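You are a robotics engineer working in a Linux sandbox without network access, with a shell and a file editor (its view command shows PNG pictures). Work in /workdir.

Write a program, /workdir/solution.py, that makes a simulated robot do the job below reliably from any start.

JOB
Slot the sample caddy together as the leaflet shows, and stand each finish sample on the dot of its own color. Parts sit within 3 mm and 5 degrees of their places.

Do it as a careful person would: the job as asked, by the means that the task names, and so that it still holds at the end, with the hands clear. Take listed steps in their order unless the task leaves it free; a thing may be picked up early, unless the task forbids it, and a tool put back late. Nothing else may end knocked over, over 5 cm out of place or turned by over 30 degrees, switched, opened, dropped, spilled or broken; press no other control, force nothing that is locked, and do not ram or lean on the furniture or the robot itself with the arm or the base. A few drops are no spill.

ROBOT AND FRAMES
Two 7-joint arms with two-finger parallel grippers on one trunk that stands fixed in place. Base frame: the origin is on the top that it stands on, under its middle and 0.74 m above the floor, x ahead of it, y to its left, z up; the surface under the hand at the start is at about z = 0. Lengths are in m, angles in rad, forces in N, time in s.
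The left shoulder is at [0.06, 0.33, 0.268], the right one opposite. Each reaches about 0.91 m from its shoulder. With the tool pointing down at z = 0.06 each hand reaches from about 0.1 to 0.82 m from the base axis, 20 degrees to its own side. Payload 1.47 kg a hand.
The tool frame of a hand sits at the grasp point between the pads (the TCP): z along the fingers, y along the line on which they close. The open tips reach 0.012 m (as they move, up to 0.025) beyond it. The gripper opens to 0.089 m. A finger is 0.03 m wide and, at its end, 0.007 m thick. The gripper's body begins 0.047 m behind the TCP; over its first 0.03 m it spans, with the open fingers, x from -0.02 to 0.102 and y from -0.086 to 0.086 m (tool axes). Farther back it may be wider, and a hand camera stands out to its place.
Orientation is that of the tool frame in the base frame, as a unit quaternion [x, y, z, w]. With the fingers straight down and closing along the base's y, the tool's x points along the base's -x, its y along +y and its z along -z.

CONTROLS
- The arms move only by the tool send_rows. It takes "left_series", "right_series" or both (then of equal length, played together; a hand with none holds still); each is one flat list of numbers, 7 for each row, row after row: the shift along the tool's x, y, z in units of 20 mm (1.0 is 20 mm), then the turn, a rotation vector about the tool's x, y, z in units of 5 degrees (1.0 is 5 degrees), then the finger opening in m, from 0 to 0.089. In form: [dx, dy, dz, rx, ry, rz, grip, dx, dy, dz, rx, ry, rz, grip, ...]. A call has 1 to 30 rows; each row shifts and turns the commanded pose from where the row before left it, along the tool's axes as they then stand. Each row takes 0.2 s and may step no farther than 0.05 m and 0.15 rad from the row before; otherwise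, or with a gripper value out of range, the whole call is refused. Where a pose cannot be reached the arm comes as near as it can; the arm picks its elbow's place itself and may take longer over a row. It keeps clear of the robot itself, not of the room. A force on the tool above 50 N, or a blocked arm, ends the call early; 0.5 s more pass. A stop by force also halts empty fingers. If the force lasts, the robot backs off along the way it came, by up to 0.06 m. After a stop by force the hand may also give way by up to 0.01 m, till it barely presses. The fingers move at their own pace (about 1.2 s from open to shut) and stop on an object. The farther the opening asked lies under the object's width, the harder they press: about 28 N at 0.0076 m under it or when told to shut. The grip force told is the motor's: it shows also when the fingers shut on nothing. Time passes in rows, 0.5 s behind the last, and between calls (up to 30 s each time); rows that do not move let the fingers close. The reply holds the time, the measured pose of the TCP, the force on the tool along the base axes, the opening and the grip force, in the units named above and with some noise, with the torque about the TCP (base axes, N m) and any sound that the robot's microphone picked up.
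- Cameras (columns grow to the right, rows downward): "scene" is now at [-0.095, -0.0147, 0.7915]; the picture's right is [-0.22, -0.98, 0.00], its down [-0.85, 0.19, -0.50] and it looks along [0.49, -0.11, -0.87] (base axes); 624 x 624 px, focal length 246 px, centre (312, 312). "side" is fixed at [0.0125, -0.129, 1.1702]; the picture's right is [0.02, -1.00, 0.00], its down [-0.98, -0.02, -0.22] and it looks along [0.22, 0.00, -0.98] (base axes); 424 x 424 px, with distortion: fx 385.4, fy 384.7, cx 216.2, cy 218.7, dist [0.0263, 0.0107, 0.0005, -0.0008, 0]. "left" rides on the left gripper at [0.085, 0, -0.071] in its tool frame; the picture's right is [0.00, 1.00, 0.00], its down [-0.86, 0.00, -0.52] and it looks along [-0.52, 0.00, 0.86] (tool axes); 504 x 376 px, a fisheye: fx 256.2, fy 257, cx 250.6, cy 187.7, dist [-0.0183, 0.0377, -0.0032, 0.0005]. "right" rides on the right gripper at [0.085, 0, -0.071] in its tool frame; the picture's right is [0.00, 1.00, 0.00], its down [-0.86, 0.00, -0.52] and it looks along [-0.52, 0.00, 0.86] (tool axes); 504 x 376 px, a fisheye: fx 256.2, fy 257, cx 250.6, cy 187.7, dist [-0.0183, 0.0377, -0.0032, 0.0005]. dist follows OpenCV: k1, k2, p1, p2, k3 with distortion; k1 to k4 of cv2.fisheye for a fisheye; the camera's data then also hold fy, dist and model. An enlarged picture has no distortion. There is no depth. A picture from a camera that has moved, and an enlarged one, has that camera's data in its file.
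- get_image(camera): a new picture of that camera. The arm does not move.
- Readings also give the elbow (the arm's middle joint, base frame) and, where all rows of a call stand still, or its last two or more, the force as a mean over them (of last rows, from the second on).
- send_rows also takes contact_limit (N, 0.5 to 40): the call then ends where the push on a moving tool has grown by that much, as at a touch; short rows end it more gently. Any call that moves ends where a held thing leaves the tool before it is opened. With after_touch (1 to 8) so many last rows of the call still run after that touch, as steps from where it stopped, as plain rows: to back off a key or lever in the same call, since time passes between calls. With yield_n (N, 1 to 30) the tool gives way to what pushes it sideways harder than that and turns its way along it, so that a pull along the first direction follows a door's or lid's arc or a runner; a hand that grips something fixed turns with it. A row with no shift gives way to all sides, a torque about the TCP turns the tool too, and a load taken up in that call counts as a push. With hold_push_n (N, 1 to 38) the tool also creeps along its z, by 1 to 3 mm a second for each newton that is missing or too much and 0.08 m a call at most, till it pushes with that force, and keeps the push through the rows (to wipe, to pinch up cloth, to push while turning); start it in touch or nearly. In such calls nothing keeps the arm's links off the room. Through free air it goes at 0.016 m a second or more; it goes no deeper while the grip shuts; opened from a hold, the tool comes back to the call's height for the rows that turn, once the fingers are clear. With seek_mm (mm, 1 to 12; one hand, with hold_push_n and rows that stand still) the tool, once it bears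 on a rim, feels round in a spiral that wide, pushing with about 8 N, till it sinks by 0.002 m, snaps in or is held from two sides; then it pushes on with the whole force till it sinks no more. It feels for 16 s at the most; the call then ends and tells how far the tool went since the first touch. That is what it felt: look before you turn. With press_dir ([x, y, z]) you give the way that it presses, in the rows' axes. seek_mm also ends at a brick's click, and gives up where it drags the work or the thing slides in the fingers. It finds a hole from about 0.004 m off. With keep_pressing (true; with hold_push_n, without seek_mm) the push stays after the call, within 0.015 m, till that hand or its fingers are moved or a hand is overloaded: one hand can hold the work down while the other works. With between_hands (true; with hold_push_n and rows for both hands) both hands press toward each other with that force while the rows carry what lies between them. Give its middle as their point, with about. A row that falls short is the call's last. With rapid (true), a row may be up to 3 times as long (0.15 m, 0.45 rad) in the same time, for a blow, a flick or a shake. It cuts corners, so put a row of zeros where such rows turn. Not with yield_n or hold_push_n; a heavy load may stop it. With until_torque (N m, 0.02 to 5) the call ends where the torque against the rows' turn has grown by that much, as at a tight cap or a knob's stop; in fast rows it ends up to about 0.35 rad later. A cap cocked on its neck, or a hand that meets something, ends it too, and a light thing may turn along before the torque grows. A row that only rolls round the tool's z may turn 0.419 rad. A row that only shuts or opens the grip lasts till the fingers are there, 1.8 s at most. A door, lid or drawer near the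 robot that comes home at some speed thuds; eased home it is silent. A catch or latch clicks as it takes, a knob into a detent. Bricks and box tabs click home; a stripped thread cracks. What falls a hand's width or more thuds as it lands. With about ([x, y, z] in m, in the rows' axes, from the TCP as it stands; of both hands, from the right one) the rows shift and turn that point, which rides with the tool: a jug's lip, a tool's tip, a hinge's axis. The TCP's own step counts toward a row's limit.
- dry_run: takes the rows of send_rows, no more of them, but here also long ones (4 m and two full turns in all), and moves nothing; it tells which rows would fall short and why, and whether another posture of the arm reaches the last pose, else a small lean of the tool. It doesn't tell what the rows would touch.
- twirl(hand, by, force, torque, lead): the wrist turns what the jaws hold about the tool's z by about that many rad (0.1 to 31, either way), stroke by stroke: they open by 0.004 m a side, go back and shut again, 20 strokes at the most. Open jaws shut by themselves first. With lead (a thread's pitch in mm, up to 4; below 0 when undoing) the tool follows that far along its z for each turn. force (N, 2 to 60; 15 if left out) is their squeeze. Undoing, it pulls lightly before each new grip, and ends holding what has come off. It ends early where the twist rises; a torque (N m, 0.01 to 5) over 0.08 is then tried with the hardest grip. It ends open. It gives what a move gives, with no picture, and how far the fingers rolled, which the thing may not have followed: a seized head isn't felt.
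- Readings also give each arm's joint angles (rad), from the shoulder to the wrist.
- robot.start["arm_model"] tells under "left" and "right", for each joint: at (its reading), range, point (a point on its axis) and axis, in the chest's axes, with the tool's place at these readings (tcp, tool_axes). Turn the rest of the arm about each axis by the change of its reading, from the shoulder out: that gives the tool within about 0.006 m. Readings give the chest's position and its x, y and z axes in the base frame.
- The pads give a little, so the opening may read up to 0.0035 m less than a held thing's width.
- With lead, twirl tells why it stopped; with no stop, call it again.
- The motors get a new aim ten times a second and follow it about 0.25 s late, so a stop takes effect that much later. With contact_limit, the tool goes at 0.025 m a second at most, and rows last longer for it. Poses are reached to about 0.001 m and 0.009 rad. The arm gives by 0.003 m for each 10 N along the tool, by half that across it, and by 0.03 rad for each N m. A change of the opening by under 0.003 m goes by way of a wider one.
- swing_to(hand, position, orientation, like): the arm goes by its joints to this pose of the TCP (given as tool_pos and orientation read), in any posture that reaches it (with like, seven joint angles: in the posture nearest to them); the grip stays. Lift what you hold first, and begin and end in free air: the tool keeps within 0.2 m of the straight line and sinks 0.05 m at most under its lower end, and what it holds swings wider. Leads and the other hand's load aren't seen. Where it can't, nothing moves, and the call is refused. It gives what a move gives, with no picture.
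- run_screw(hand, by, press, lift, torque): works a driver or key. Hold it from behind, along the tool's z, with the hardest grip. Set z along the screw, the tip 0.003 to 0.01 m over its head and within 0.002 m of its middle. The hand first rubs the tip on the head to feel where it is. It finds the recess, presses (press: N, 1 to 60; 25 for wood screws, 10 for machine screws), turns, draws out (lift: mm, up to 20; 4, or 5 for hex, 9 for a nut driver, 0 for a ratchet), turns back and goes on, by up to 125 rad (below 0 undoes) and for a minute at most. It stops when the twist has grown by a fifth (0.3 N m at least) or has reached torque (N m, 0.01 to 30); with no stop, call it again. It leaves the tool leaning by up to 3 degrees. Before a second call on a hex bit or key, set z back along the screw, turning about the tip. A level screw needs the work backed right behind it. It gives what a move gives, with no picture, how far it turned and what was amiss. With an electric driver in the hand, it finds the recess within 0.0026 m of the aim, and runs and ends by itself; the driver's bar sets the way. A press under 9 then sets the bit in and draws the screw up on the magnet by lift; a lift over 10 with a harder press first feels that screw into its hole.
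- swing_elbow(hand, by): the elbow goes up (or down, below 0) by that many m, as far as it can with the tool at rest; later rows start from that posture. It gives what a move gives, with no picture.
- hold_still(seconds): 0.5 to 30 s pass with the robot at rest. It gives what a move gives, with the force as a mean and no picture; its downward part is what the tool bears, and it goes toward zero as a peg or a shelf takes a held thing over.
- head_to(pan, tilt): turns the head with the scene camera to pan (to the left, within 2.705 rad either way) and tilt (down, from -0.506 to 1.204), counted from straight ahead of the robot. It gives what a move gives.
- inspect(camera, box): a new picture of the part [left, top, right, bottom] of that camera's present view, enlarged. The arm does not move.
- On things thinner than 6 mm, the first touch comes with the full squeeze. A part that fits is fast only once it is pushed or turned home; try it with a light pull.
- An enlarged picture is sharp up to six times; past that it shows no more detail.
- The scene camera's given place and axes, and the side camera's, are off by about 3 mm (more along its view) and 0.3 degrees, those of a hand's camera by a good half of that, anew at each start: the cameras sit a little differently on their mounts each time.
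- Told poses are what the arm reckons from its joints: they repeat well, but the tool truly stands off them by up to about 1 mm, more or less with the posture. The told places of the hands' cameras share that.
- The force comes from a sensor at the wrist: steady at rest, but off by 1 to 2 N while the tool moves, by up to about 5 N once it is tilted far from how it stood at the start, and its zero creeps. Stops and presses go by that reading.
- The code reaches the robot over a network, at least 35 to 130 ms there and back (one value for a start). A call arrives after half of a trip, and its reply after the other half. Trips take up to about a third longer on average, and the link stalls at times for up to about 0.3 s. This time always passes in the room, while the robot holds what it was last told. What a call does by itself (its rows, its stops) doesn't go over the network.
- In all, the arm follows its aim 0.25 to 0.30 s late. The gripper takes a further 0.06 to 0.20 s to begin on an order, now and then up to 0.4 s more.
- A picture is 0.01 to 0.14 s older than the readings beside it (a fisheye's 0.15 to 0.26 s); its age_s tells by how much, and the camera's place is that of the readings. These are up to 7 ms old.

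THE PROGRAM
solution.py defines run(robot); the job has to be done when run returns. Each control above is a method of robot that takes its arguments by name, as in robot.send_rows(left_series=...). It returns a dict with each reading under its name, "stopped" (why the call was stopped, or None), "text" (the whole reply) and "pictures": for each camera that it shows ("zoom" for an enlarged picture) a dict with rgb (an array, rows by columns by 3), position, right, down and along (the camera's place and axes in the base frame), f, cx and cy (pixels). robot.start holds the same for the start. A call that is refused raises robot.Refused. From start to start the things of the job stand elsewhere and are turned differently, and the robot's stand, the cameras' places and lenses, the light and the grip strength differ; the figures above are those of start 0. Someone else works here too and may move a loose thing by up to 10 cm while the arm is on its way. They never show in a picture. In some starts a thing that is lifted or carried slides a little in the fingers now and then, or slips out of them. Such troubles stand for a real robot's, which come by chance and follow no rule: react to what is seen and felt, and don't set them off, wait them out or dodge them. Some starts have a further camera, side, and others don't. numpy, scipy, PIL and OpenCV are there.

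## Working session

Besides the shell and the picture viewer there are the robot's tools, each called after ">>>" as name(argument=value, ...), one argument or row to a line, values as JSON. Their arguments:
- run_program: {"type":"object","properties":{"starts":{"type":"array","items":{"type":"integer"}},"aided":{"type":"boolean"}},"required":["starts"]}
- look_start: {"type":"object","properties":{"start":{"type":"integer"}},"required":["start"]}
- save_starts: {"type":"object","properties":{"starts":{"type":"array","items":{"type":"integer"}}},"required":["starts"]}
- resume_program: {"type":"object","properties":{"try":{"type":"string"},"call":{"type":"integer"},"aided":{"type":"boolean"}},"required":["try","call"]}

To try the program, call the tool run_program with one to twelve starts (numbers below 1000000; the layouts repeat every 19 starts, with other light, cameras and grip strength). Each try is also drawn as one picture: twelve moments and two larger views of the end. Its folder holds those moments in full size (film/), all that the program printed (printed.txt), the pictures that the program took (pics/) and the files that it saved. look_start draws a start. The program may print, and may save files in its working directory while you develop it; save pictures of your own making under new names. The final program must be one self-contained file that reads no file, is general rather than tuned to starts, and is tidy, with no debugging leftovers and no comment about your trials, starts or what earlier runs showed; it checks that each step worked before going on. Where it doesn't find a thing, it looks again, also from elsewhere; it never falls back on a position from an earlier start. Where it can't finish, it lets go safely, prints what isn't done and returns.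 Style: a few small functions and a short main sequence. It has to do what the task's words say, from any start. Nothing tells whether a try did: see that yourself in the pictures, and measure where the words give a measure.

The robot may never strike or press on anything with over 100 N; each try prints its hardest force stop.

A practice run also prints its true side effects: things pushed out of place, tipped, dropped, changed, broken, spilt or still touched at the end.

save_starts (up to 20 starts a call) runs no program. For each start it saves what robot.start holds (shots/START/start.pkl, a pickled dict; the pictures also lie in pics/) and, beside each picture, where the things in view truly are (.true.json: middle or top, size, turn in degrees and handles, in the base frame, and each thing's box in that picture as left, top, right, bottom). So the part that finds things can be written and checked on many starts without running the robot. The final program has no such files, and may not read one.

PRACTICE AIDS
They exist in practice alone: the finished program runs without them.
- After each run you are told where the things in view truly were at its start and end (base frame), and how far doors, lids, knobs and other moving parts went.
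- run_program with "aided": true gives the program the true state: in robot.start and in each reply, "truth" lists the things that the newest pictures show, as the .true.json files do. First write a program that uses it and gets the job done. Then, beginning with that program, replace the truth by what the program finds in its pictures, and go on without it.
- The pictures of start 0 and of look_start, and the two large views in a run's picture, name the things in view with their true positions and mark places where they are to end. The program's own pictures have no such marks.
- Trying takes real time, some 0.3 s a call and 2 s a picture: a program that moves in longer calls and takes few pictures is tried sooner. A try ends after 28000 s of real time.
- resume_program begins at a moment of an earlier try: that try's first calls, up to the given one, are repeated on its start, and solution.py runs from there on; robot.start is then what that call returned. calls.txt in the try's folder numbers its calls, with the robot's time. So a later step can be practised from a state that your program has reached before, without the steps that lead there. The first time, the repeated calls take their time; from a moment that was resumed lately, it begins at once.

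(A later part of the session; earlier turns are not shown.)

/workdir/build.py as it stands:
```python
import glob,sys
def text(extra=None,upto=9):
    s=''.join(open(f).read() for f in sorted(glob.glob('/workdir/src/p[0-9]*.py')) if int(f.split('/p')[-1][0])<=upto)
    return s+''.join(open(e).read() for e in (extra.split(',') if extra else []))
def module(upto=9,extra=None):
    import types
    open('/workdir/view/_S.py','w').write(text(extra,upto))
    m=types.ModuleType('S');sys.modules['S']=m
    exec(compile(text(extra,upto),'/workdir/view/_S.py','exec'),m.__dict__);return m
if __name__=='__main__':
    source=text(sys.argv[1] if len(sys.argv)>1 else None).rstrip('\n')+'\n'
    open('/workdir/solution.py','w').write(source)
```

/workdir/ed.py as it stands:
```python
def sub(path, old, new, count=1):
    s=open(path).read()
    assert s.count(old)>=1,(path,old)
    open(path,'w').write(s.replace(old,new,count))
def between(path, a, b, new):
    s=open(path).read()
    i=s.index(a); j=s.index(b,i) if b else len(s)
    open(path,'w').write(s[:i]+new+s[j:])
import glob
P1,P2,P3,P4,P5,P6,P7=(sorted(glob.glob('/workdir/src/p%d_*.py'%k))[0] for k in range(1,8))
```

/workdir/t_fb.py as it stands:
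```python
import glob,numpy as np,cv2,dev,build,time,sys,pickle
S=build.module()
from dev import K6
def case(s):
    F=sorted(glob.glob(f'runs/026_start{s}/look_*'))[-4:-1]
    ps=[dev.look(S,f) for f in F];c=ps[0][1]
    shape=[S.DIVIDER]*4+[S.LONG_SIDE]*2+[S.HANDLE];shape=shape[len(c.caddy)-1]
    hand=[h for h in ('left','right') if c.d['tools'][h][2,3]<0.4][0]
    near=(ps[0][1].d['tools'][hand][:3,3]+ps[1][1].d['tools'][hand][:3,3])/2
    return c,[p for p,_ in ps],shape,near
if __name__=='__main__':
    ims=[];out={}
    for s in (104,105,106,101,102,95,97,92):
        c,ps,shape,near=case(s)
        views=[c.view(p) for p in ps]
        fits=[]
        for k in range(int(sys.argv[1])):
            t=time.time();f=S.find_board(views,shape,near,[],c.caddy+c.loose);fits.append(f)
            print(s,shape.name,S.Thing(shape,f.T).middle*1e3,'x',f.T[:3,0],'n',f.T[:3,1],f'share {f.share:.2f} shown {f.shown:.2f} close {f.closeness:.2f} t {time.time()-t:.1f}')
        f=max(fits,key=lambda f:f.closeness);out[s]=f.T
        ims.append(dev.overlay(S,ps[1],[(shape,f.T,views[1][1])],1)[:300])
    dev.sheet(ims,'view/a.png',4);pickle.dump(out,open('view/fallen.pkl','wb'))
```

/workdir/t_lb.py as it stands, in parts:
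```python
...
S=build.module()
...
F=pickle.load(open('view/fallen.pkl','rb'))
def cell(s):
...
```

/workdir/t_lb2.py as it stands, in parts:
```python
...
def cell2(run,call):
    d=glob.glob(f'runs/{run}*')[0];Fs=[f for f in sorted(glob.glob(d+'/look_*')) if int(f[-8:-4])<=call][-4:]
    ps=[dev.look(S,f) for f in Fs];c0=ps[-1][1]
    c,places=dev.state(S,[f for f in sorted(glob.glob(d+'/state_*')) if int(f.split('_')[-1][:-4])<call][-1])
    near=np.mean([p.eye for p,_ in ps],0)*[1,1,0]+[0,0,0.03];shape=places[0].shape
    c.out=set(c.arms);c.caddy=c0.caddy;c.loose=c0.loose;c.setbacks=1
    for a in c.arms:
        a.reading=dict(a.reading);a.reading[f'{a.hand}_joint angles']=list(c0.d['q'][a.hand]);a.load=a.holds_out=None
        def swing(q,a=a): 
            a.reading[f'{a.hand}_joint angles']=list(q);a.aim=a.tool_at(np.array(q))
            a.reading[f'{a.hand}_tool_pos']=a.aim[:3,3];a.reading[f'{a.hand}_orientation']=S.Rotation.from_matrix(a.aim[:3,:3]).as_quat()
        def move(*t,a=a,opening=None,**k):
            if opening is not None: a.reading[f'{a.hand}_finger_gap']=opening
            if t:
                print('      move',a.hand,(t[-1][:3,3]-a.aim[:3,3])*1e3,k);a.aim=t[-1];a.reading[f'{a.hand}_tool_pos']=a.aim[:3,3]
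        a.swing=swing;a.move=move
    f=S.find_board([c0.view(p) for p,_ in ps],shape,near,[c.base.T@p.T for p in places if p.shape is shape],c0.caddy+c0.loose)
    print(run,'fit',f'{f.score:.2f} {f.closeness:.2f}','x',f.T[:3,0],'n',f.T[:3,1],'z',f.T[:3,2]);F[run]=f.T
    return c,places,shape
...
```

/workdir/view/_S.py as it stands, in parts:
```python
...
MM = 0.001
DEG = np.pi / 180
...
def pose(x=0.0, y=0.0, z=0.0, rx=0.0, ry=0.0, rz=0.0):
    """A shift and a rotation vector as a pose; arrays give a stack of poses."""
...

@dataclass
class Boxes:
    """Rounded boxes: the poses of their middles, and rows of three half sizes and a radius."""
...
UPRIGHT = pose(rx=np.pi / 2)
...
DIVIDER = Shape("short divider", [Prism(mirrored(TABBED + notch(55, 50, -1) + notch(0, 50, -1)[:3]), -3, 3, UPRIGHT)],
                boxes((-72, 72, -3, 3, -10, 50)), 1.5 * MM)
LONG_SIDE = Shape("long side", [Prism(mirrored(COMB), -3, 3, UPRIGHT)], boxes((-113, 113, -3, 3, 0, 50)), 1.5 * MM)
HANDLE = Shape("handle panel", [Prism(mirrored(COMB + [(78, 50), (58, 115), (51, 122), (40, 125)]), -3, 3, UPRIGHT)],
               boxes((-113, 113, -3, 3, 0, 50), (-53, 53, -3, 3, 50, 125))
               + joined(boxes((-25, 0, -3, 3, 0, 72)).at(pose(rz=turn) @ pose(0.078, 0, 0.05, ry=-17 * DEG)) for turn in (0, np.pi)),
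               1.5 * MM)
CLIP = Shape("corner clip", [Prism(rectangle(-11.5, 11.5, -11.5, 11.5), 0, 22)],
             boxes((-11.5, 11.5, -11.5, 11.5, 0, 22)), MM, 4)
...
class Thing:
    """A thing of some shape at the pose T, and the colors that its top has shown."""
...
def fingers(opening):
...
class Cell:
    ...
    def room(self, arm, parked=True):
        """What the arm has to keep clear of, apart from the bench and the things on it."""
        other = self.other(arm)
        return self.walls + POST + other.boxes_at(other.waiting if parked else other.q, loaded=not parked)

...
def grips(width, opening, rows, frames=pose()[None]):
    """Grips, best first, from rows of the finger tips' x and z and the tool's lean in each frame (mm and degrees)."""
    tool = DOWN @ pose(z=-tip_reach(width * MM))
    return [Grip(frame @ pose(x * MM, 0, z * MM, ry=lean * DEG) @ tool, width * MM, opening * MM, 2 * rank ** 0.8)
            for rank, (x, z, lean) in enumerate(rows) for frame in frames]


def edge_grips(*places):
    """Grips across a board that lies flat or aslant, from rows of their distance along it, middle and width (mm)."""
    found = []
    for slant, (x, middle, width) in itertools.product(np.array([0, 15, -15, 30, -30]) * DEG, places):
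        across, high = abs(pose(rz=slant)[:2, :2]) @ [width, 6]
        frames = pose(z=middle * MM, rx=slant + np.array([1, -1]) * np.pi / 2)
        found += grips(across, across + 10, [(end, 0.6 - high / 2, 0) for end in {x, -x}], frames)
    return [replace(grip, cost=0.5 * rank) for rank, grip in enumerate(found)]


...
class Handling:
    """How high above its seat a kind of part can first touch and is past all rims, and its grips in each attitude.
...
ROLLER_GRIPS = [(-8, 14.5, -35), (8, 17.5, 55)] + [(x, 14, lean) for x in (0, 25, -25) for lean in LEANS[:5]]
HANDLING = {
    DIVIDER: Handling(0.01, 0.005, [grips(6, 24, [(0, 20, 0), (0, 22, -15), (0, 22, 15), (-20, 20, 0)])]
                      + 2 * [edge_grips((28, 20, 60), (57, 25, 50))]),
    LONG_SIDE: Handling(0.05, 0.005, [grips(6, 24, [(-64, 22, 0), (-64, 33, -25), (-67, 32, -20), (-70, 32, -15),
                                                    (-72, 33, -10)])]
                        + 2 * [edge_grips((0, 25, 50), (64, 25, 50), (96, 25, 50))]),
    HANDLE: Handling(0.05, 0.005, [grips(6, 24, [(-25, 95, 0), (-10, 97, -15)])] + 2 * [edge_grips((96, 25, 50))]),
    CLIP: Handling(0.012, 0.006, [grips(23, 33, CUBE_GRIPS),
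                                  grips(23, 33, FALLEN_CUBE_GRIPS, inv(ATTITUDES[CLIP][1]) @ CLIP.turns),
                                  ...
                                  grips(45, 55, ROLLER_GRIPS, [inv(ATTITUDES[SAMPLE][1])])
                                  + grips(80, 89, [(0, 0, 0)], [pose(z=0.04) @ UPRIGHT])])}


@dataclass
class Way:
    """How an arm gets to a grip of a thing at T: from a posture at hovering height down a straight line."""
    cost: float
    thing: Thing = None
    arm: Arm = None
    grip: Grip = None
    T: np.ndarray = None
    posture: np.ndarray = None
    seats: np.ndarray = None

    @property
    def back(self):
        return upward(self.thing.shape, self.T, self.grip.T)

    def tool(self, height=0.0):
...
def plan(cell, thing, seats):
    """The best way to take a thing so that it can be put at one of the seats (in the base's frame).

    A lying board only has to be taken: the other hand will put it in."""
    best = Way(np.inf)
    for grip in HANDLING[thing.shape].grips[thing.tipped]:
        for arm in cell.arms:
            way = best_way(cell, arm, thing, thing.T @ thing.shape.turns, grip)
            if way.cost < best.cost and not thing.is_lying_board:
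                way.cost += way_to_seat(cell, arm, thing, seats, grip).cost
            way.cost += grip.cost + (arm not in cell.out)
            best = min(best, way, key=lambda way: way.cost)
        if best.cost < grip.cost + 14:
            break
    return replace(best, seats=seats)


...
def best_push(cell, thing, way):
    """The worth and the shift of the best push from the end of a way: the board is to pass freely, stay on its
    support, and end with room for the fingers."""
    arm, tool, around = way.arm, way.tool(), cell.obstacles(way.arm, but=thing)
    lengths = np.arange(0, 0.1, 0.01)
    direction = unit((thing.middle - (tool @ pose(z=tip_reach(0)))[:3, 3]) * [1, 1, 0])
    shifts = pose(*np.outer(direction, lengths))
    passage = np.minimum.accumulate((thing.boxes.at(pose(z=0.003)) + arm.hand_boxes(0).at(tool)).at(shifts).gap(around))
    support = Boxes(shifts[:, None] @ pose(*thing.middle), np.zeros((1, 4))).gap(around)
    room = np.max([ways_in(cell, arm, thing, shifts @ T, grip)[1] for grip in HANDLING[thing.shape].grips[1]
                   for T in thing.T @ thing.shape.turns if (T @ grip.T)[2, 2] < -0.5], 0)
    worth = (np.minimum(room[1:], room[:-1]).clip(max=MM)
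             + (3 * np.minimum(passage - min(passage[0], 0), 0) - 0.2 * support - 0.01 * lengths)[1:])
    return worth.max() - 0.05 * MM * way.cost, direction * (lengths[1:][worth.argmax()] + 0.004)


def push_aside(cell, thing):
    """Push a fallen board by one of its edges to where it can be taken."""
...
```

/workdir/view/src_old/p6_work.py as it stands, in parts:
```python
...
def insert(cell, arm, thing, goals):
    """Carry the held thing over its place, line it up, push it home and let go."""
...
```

View /workdir/view/a.png

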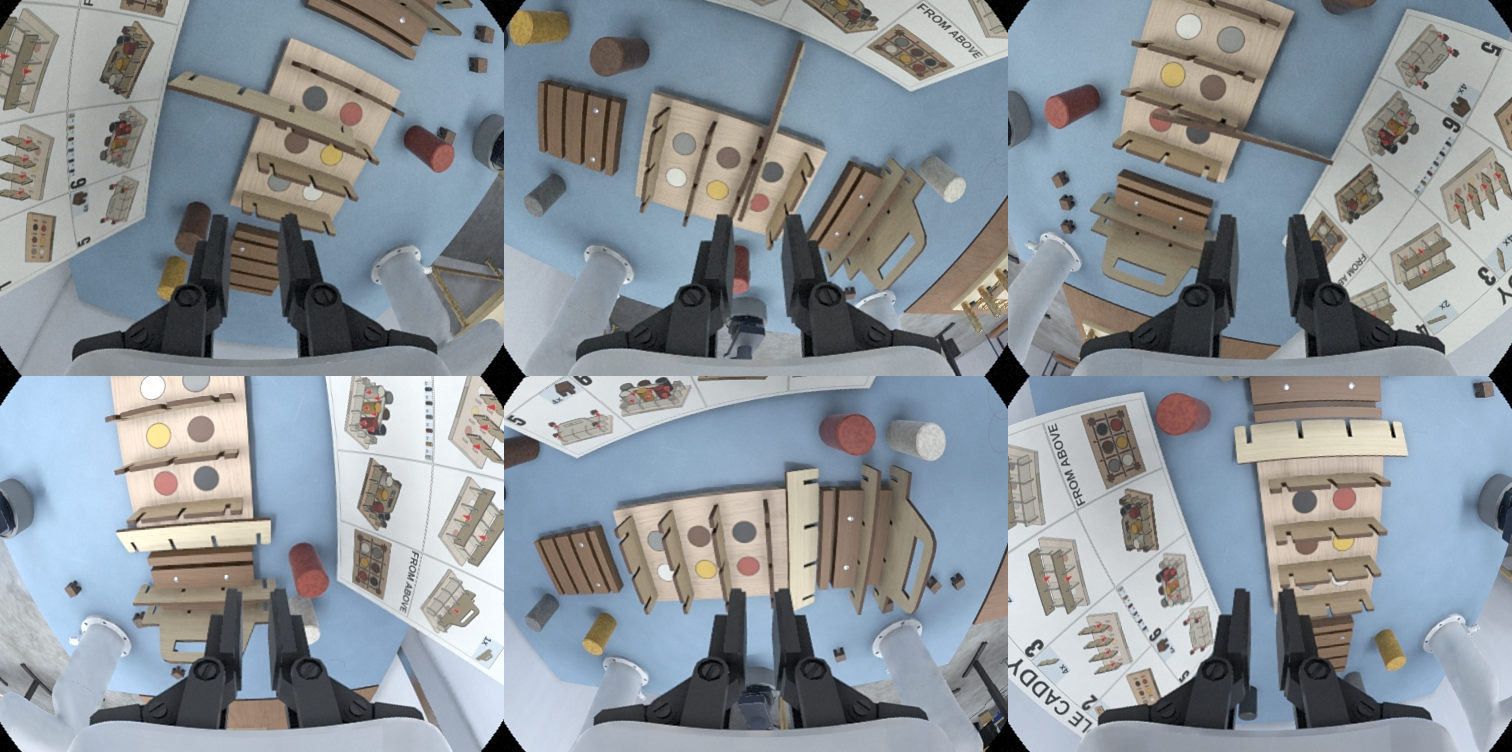

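```bash
cd /workdir; export OMP_NUM_THREADS=1; python3 - <<'E'
from ed import *
sub(P6,'''    support, and end with room for the fingers."""''','''    support, and end with room for the fingers. After setbacks, longer pushes are preferred."""''')
sub(P6,'''    worth = (np.minimum(room[1:], room[:-1]).clip(max=MM)
             + (3 * np.minimum(passage - min(passage[0], 0), 0) - 0.2 * support - 0.01 * lengths)[1:])
''','''    worth = 3 * np.minimum(passage - min(passage[0], 0), 0) - 0.2 * support + 0.01 * (cell.setbacks - 2.5) * lengths
    worth = worth[1:] + np.minimum(room[1:], room[:-1]).clip(max=MM)
''')
E
sed -i 's/c.setbacks=1$/c.setbacks=4/' t_lb2.py; python3 t_lb2.py 031_start81 178 2>&1 | cut -c1-200 | tail; (python3 t_plan.py x 1 0 1 2 3 4 5 6 7 8 9 > view/o1.txt 2>&1 &); timeout 500 python3 t_plan.py x 1 10 11 12 13 14 15 16 17 18 2>&1 | cut -c1-220 | tail -20; sleep 15; cut -c1-220 view/o1.txt | tail -20
```

```text
      move left [ -9.27 -77.88 165.14] {}
      move left [   9.52   80.02 -169.67] {'contact_limit': 6}
      move left [13.91 -1.62  0.  ] {'contact_limit': 6}
      move left [-2.98  0.35  0.  ] {}
      move left [ -9.27 -77.88 165.14] {}
      move left [   9.52   80.02 -169.67] {'contact_limit': 6}
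      move left [23.84 -2.78  0.  ] {'contact_limit': 6}
      move left [-2.98  0.35  0.  ] {}
      move left [ -9.27 -77.88 165.14] {}
   10s
10:  dL0(7) dL0(6) dL0(5) dL0(6) sL0(7) sR1(12) pR0(5) cL0(11) cR1(17) cL0(10) cL1(14) sL0(7) sL0(7) sR0(8) sR0(8) sR0(7) 8s swings 42
11:  dL0(7) dL0(6) dL0(5) dL0(5) sL0(7) sL1(11) pL0(5) cL0(9) cL0(9) cL0(11) cL8(24) sL0(7) sL0(7) sL0(6) sL0(9) sL0(7) 7s swings 37
12:  dR0(7) dR0(5) dR0(6) dL0(7) sL0(7) sR1(12) pR0(5) cL2(22) cR0(12) cR0(10) cL0(11) sR2(11) sL0(9) sR0(8) sL0(9) sL0(7) 9s swings 47
13:  dL0(7) dL0(5) dL0(6) dL0(5) sL0(8) sR1(12) pR0(5) cL1(16) cL0(9) cL2(18) sR0(9) sR0(7) sL0(9) sR0(8) sR0(8) sR0(8) 8s swings 42
14:  dL0(7) dL0(6) dL0(6) dL0(6) sR0(9) sR1(11) pR0(5) cR0(10) cL0(11) cR1(17) sR0(7) sR0(7) sL0(9) sR0(8) sR0(8) sL0(9) 8s swings 43
15:  dR0(7) dR0(5) dR0(6) dL0(7) sL0(7) sR1(12) pR0(5) cL0(11) cL0(9) cL2(16) cR1(18) sR1(8) sL0(9) sR0(8) sL0(9) sR0(9) 8s swings 45
16:  dL0(7) dL0(5) dL0(5) dL0(6) sL0(7) sL1(11) pL0(5) cL0(10) cL0(9) cL0(10) cL0(10) sL0(7) sL0(7) sL0(7) sL0(8) sL0(8) 7s swings 36
17:  dR0(7) dL0(7) dL0(6) dL0(5) sL0(7) sL1(11) pL0(5) cL0(10) cL0(9) cL0(10) cL2(16) sL0(6) sL0(7) sR0(8) sL0(10) sR0(9) 8s swings 40
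18:  dL0(7) dL0(6) dL0(5) dL0(6) sL0(7) sL1(11) pL0(5) cL0(9) cL2(16) cL0(11) sL0(51)>other> cL2(17) sL0(8) sL0(7) sL0(7) sL0(8) sL0(7) 14s swings 37
0:  dL0(7) dL0(5) dL0(6) dL0(6) sL0(8) sR2(15) pR0(5) cR0(10) cR0(9) cL0(11) cR0(11) sL0(8) sL0(7) sR0(8) sR0(8) sR0(8) 8s swings 45
1:  dL0(7) dL0(6) dL0(6) dL0(6) sR0(9) sR1(11) pR0(5) cL1(15) cR1(16) cL14(27) cR2(19) sR0(6) sR0(8) sR0(6) sR1(19) sR0(8) 9s swings 47
2:  dL0(7) dL0(6) dL0(6) dL0(6) sL0(7) sL1(11) pL0(5) cL0(10) cL0(10) cL10(23) cL0(10) sL0(7) sL0(8) sR0(8) sL0(9) sL0(8) 7s swings 40
3:  dL0(7) dL0(6) dL0(6) dL0(6) sL0(7) sL1(11) pL0(5) cL0(9) cL0(9) cL0(9) cL2(16) sL0(7) sL0(7) sL0(6) sL0(8) sR0(9) 7s swings 37
4:  dL0(7) dL0(6) dL0(6) dL0(6) sL0(7) sL1(11) pL0(5) cL2(22) cR8(23) cL1(16) cL0(10) sL0(7) sR0(9) sL0(8) sL0(8) sL0(8) 10s swings 43
5:  dR0(7) dR0(5) dR0(5) dL0(7) sL0(7) sR1(12) pR0(5) cL1(19) cL2(16) cR1(17) cL1(15) sL0(7) sL0(8) sR0(8) sR0(9) sR0(7) 8s swings 43
6:  dL0(7) dL0(5) dL0(5) dL0(5) sL0(7) sL1(11) pL0(5) cL1(14) cR0(15) cR0(9) cL2(17) sL0(8) sL0(7) sL0(6) sL0(7) sL0(8) 8s swings 39
7:  dL0(7) dL0(6) dL0(6) dL0(5) sL0(7) sL1(11) pL0(5) cL2(16) cL0(9) cL0(10) cL10(63) sL1(12) sL0(8) sL0(7) sL0(7) sR0(9) 10s swings 39
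8:  dL0(7) dL0(6) dL0(6) dL0(6) sL0(7) sL1(11) pL0(5) cL0(9) cL0(9) cL0(10) cL10(23) sL1(11) sL0(8) sL0(7) sL0(8) sL0(8) 7s swings 36
9:  dL0(7) dL0(6) dL0(5) dL0(5) sL0(7) sL1(11) pL0(5) cL0(10) cL1(14) cL0(9) cL0(9) sL0(7) sL0(7) sL0(7) sL0(8) sL0(8) 7s swings 36
```

```bash
cd /workdir; export OMP_NUM_THREADS=1; cat > t_bp.py <<'E'
import sys
a=sys.argv[1:];sys.argv=sys.argv[:1]
import t_lb2
from t_lb2 import *
c,places,shape=t_lb2.cell2(a[0],int(a[1]));t=S.Thing(shape,F[a[0]]);c.loose.insert(0,t)
import inspect
src=inspect.getsource(S.best_push).replace("    return worth.max()","    print(arm.hand,direction,'cost',round(way.cost),'\\n passage',passage*1e3,'\\n support',support*1e3,'\\n room',room*1e3)\n    return worth.max()")
exec(src,S.__dict__)
S.push_aside(c,t)
E
python3 t_bp.py 031_start81 178 | cut -c1-160 | head -60
```

```text
031_start81 fit 0.91 0.86 x [-0.99  0.11 -0.01] n [-0.05 -0.43  0.9 ] z [0.1  0.9  0.43]
left [-0.11 -0.99 -0.  ] cost 13 
 passage [  1.78  -8.22 -16.59 -20.67 -20.67 -20.67 -20.67 -20.67 -20.67 -20.67] 
 support [14.33 14.33  5.97 -4.03 -9.67 -9.67 -9.67 -9.67 -9.67 -9.67] 
 room [ -2.13  -2.17  -2.17  -2.17  -5.52 -10.26  -3.92  -2.17  -5.12  -5.92]
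right [-0.11 -0.99 -0.  ] cost 14 
 passage [  1.78  -8.22 -16.59 -20.67 -20.67 -20.67 -20.67 -20.67 -20.67 -20.67] 
 support [14.33 14.33  5.97 -4.03 -9.67 -9.67 -9.67 -9.67 -9.67 -9.67] 
 room [ -2.13  -2.17  -2.17  -2.17  -5.52 -10.26  -3.92  -2.17  -5.12  -5.92]
left [ 0.99 -0.12  0.  ] cost 25 
 passage [  1.78  -6.2   -9.43  -9.44  -9.45 -11.14 -21.14 -21.93 -22.04 -22.15] 
 support [14.33 14.33 14.33 14.33 14.33 14.33 14.33 14.33 14.33 14.33] 
 room [ -2.13  -1.2   -1.2   -5.57  -2.25  -1.36  -4.31  -6.51 -13.19 -12.03]
left [-0.11 -0.99 -0.  ] cost 11 
 passage [  1.78  -8.22 -16.59 -20.67 -20.67 -20.67 -20.67 -20.67 -20.67 -20.67] 
 support [14.33 14.33  5.97 -4.03 -9.67 -9.67 -9.67 -9.67 -9.67 -9.67] 
 room [ -2.13  -2.17  -2.17  -2.17  -5.52 -10.26  -3.92  -2.17  -5.12  -5.92]
right [-0.11 -0.99 -0.  ] cost 16 
 passage [  1.78  -8.22 -16.59 -20.67 -20.67 -20.67 -20.67 -20.67 -20.67 -20.67] 
 support [14.33 14.33  5.97 -4.03 -9.67 -9.67 -9.67 -9.67 -9.67 -9.67] 
 room [ -2.13  -2.17  -2.17  -2.17  -5.52 -10.26  -3.92  -2.17  -5.12  -5.92]
      move left [   9.52   80.02 -169.67] {'contact_limit': 6}
      move left [13.91 -1.62  0.  ] {'contact_limit': 6}
      move left [-2.98  0.35  0.  ] {}
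      move left [ -9.27 -77.88 165.14] {}
```

```bash
cd /workdir; export OMP_NUM_THREADS=1; python3 - <<'E'
from ed import *
sub(P6,'''    support, and end with room for the fingers. After setbacks, longer pushes are preferred."""''','''    support, and end with room for the fingers."""''')
sub(P6,'0.01 * (cell.setbacks - 2.5) * lengths','-0.01 * lengths')
sub(P6,'support + -0.01','support - 0.01')
between(P6,'def edge_grips','@dataclass\nclass Handling','')
between(P6,'HANDLING = {','    CLIP: Handling','''HANDLING = {
    DIVIDER: Handling(0.01, 0.005, [grips(6, 24, [(0, 20, 0), (0, 22, -15), (0, 22, 15), (-20, 20, 0)])]),
    LONG_SIDE: Handling(0.05, 0.005, [grips(6, 24, [(-64, 22, 0), (-64, 33, -25), (-67, 32, -20), (-70, 32, -15),
                                                    (-72, 33, -10)])]),
    HANDLE: Handling(0.05, 0.005, [grips(6, 24, [(-25, 95, 0), (-10, 97, -15)])]),
''')
sub(P6,'''@ UPRIGHT])])}

''','''@ UPRIGHT])])}
# Where a lying board can be taken by its edges: the distance along it, and its middle and width there (mm).
EDGES = {DIVIDER: [(28, 20, 60), (57, 25, 50)], LONG_SIDE: [(0, 25, 50), (64, 25, 50), (96, 25, 50)],
         HANDLE: [(96, 25, 50)]}


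def grips_for(thing):
    """The grips for a thing in its attitude; those across a lying board follow its slant."""
    if not thing.is_lying_board:
        return HANDLING[thing.shape].grips[thing.tipped]
    found, slants = [], np.arcsin(thing.T[2, 2]) + np.array([0, 15, -15]) * DEG
    for slant, (x, middle, width) in itertools.product(np.outer(slants, [1, -1]).ravel(), EDGES[thing.shape]):
        across, high = abs(pose(rz=slant)[:2, :2]) @ [width, 6]
        frames = pose(z=middle * MM, rx=slant + np.array([1, -1]) * np.pi / 2)
        found += grips(across, across + 10, [(end, 0.8 - high / 2, 0) for end in {x, -x}], frames)
    return [replace(grip, cost=0.3 * rank) for rank, grip in enumerate(found)]

''')
sub(P6,'for grip in HANDLING[thing.shape].grips[thing.tipped]:','for grip in grips_for(thing):')
sub(P6,'for grip in HANDLING[thing.shape].grips[1]\n','for grip in grips_for(thing)\n')
E
(python3 t_lb2.py 031_start81 178 > view/o1.txt 2>&1 &) ; python3 t_lb.py 104 105 106 101 102 95 115 2>&1 | cut -c1-200; cut -c1-200 view/o1.txt
```

```text
104 short divider [453.25 270.1   22.48] tipped 1 caddy 1
   take left grip [ 28.   -19.72  20.05] z [ 0.  1. -0.] w 60 cost 7 tool [425.72 274.86  42.28] q [ 0.13 -0.29  0.02  2.45  0.    0.99 -0.02]
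   take right grip [-20.   0.  45.] z [ 0.  0. -1.] w 6 cost 34 tool [420.  -0. 295.] q [ 0.56  0.07  0.19  1.48 -0.01  1.59  0.75]
      move left [ 0.   60.    0.16] {}
   giver q [ 0.29 -0.14 -0.05  2.65  1.76  1.43 -0.96] tool [372.    79.71 270.21] [-0. -1. -0.]
   put 4.296334712282217
   2s
105 short divider [368.69   3.33  23.74] tipped 1 caddy 1
   take left grip [ 28.   -19.66  19.91] z [0. 1. 0.] w 60 cost 5 tool [340.66   4.86  43.29] q [ 1.09 -0.1  -0.23  2.26 -0.02  0.97  0.83]
   take right grip [-20.   0.  45.] z [ 0.  0. -1.] w 6 cost 34 tool [370. 100. 295.] q [ 1.15  0.23 -0.25  1.28  0.06  1.64  0.91]
      move left [ 0.   60.   -0.27] {}
   giver q [-0.08 -0.32 -0.09  2.84  1.43  1.65 -0.95] tool [322.   179.66 269.65] [-0. -1.  0.]
   put 2.70721088795222
   2s
106 long side [315.47 -31.52  27.6 ] tipped 1 caddy 6
   take left grip [ 64.   -20.95  24.85] z [0.   1.   0.01] w 50 cost 5 tool [251.96 -23.2   48.4 ] q [ 1.11 -0.2  -0.04  2.36 -0.    0.97  0.94]
   take right grip [-64.   0.  47.] z [ 0.  0. -1.] w 6 cost 7 tool [345.25  54.75 297.  ] q [ 0.73  0.03  0.21  1.52 -0.01  1.59  1.72]
      move left [42.43 42.43 -0.42] {}
   giver q [ 0.07  0.1  -0.16  2.35  0.84  2.1  -1.09] tool [311.99 202.5  274.43] [-0.71 -0.71  0.01]
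   put 3.192861660979631
   3s
101 handle panel [414.92 -53.37  28.1 ] tipped 1 caddy 7
   take left grip [ 96.   -21.    24.89] z [0.   1.   0.01] w 50 cost 6 tool [319.9  -67.1   49.11] q [0.98 0.04 0.01 2.09 0.   1.   1.13]
   take right grip [-25.   0. 120.] z [ 0.  0. -1.] w 6 cost 7 tool [ 417.68 -117.68  370.  ] q [ 0.46 -0.1   0.07  1.44  0.01  1.8   1.32]
      move left [42.43 42.43 -0.3 ] {}
   giver q [ 0.37  0.37 -0.06  2.    1.23  1.92 -0.86] tool [389.39  25.16 274.59] [-0.71 -0.71  0.01]
   put 3.6144695019803184
   2s
102 long side [350.89 -38.43  15.23] tipped 1 caddy 6
   take left grip [-96.     8.37  20.23] z [ 0.   -0.87  0.49] w 46 cost 18 tool [446.33 -48.92  24.73] q [ 0.92  0.27 -0.16  1.8   0.05  1.08  0.63]
   take right grip [-64.   0.  47.] z [ 0.  0. -1.] w 6 cost 8 tool [324.49 -40.87 377.  ] q [ 0.9  -0.17 -0.06  1.49 -0.01  1.82 -0.34]
      move left [-48.17  19.95 -29.68] {}
   giver q [ 1.64  0.3  -0.03  2.28 -2.13  1.83  1.03] tool [ 207.35 -165.53  320.55] [ 0.8  -0.33  0.49]
   put 5.322512783713555
   7s
95 short divider [366.63  15.61  25.66] tipped 1 caddy 3
      move left [   0.84   12.98 -150.01] {'contact_limit': 6}
      move left [ -2.18 -33.93   0.  ] {'contact_limit': 6}
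      move left [0.19 2.99 0.  ] {}
      move left [ -0.8  -12.44 143.81] {}
   take left grip [28.   17.06 18.52] z [ 0.   -1.    0.09] w 60 cost 10 tool [392.67 -16.12  42.74] q [ 0.78  0.07  0.03  2.06 -0.    1.01 -2.4 ]
   take right grip [-20.   0.  45.] z [ 0.  0. -1.] w 6 cost 34 tool [292.35 -81.52 295.  ] q [ 0.36 -0.47  0.33  1.98  0.15  1.61 -1.3 ]
      move left [55.23 22.88 -5.18] {}
   giver q [0.53 0.77 0.05 1.44 1.22 2.09 2.44] tool [381.7  -96.47 263.34] [-0.92 -0.38  0.09]
   put 3.507113974110705
   8s
115 short divider [ 370.05 -187.7    23.11] tipped 1 caddy 3
      move right [   0.55   -0.06 -150.52] {'contact_limit': 6}
      move right [-63.65   6.66   0.  ] {'contact_limit': 6}
      move right [ 2.98 -0.31  0.  ] {}
      move right [ -0.55   0.06 149.2 ] {}
   take left grip [-57.    20.82  24.75] z [ 0.   -1.    0.01] w 50 cost 12 tool [ 253.09 -180.47   43.66] q [ 1.3   0.28 -0.1   1.79  0.03  1.07 -2.06]
   take right grip [ 6.47  0.   46.15] z [-0.26  0.   -0.97] w 6 cost 7 tool [352.48  -5.98 296.15] q [ 0.83 -0.21 -0.11  1.82  0.23  1.45 -1.26]
      move left [55.43 22.96 -0.73] {}
   giver q [ 0.55  0.6  -0.37  1.67  0.98  2.37  2.13] tool [402.85  83.59 274.02] [-0.92 -0.38  0.01]
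   put 4.503262094958856
   7s
031_start81 fit 0.91 0.86 x [-0.99  0.11 -0.01] n [-0.05 -0.43  0.9 ] z [0.1  0.9  0.43]
031_start81 long side [ 331.67 -131.39   14.33] tipped 1 caddy 5
   take left grip [96.    9.94 29.72] z [ 0.   -0.9  -0.43] w 48 cost 16 tool [ 236.17 -121.05   24.85] q [ 1.58  0.08 -0.38  2.05  0.03  1.01  1.07]
   take right grip [-64.   0.  47.] z [ 0.  0. -1.] w 6 cost 11 tool [ 286. -100.  297.] q [ 0.37 -0.52  0.29  2.02  0.14  1.63 -2.51]
      move left [-0.   54.2  25.74] {}
   giver q [0.55 0.03 0.04 2.18 1.51 0.85 2.66] tool [446.   -35.86 305.46] [ 0.   -0.9  -0.43]
   put 3.4663561968409424
   3s
```

```bash
cd /workdir; python3 - <<'E'
from ed import *
sub(P6,'np.arcsin(thing.T[2, 2]) + np.array','np.arctan2(thing.T[2, 2], abs(thing.T[2, 1])) + np.array')
E
OMP_NUM_THREADS=1 python3 t_lb.py 102 2>&1 | cut -c1-200; rm -rf view/src_032; cp -r src view/src_032; python3 build.py log.py
```

```text
102 long side [350.89 -38.43  15.23] tipped 1 caddy 6
   take left grip [-96.     8.37  20.23] z [ 0.   -0.87  0.49] w 46 cost 17 tool [446.33 -48.92  24.73] q [ 0.95  0.27 -0.2   1.8   0.06  1.08  0.62]
   take right grip [-64.   0.  47.] z [ 0.  0. -1.] w 6 cost 6 tool [345.25  45.25 377.  ] q [ 1.16  0.13 -0.28  1.15  0.04  1.86  0.11]
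      move left [-36.87  36.87 -29.68] {}
   giver q [ 1.23 -0.26  0.33  2.93 -2.44  1.69  1.31] tool [189.33 -25.09 320.55] [ 0.61 -0.61  0.49]
   put 3.349554279892782
   3s
```

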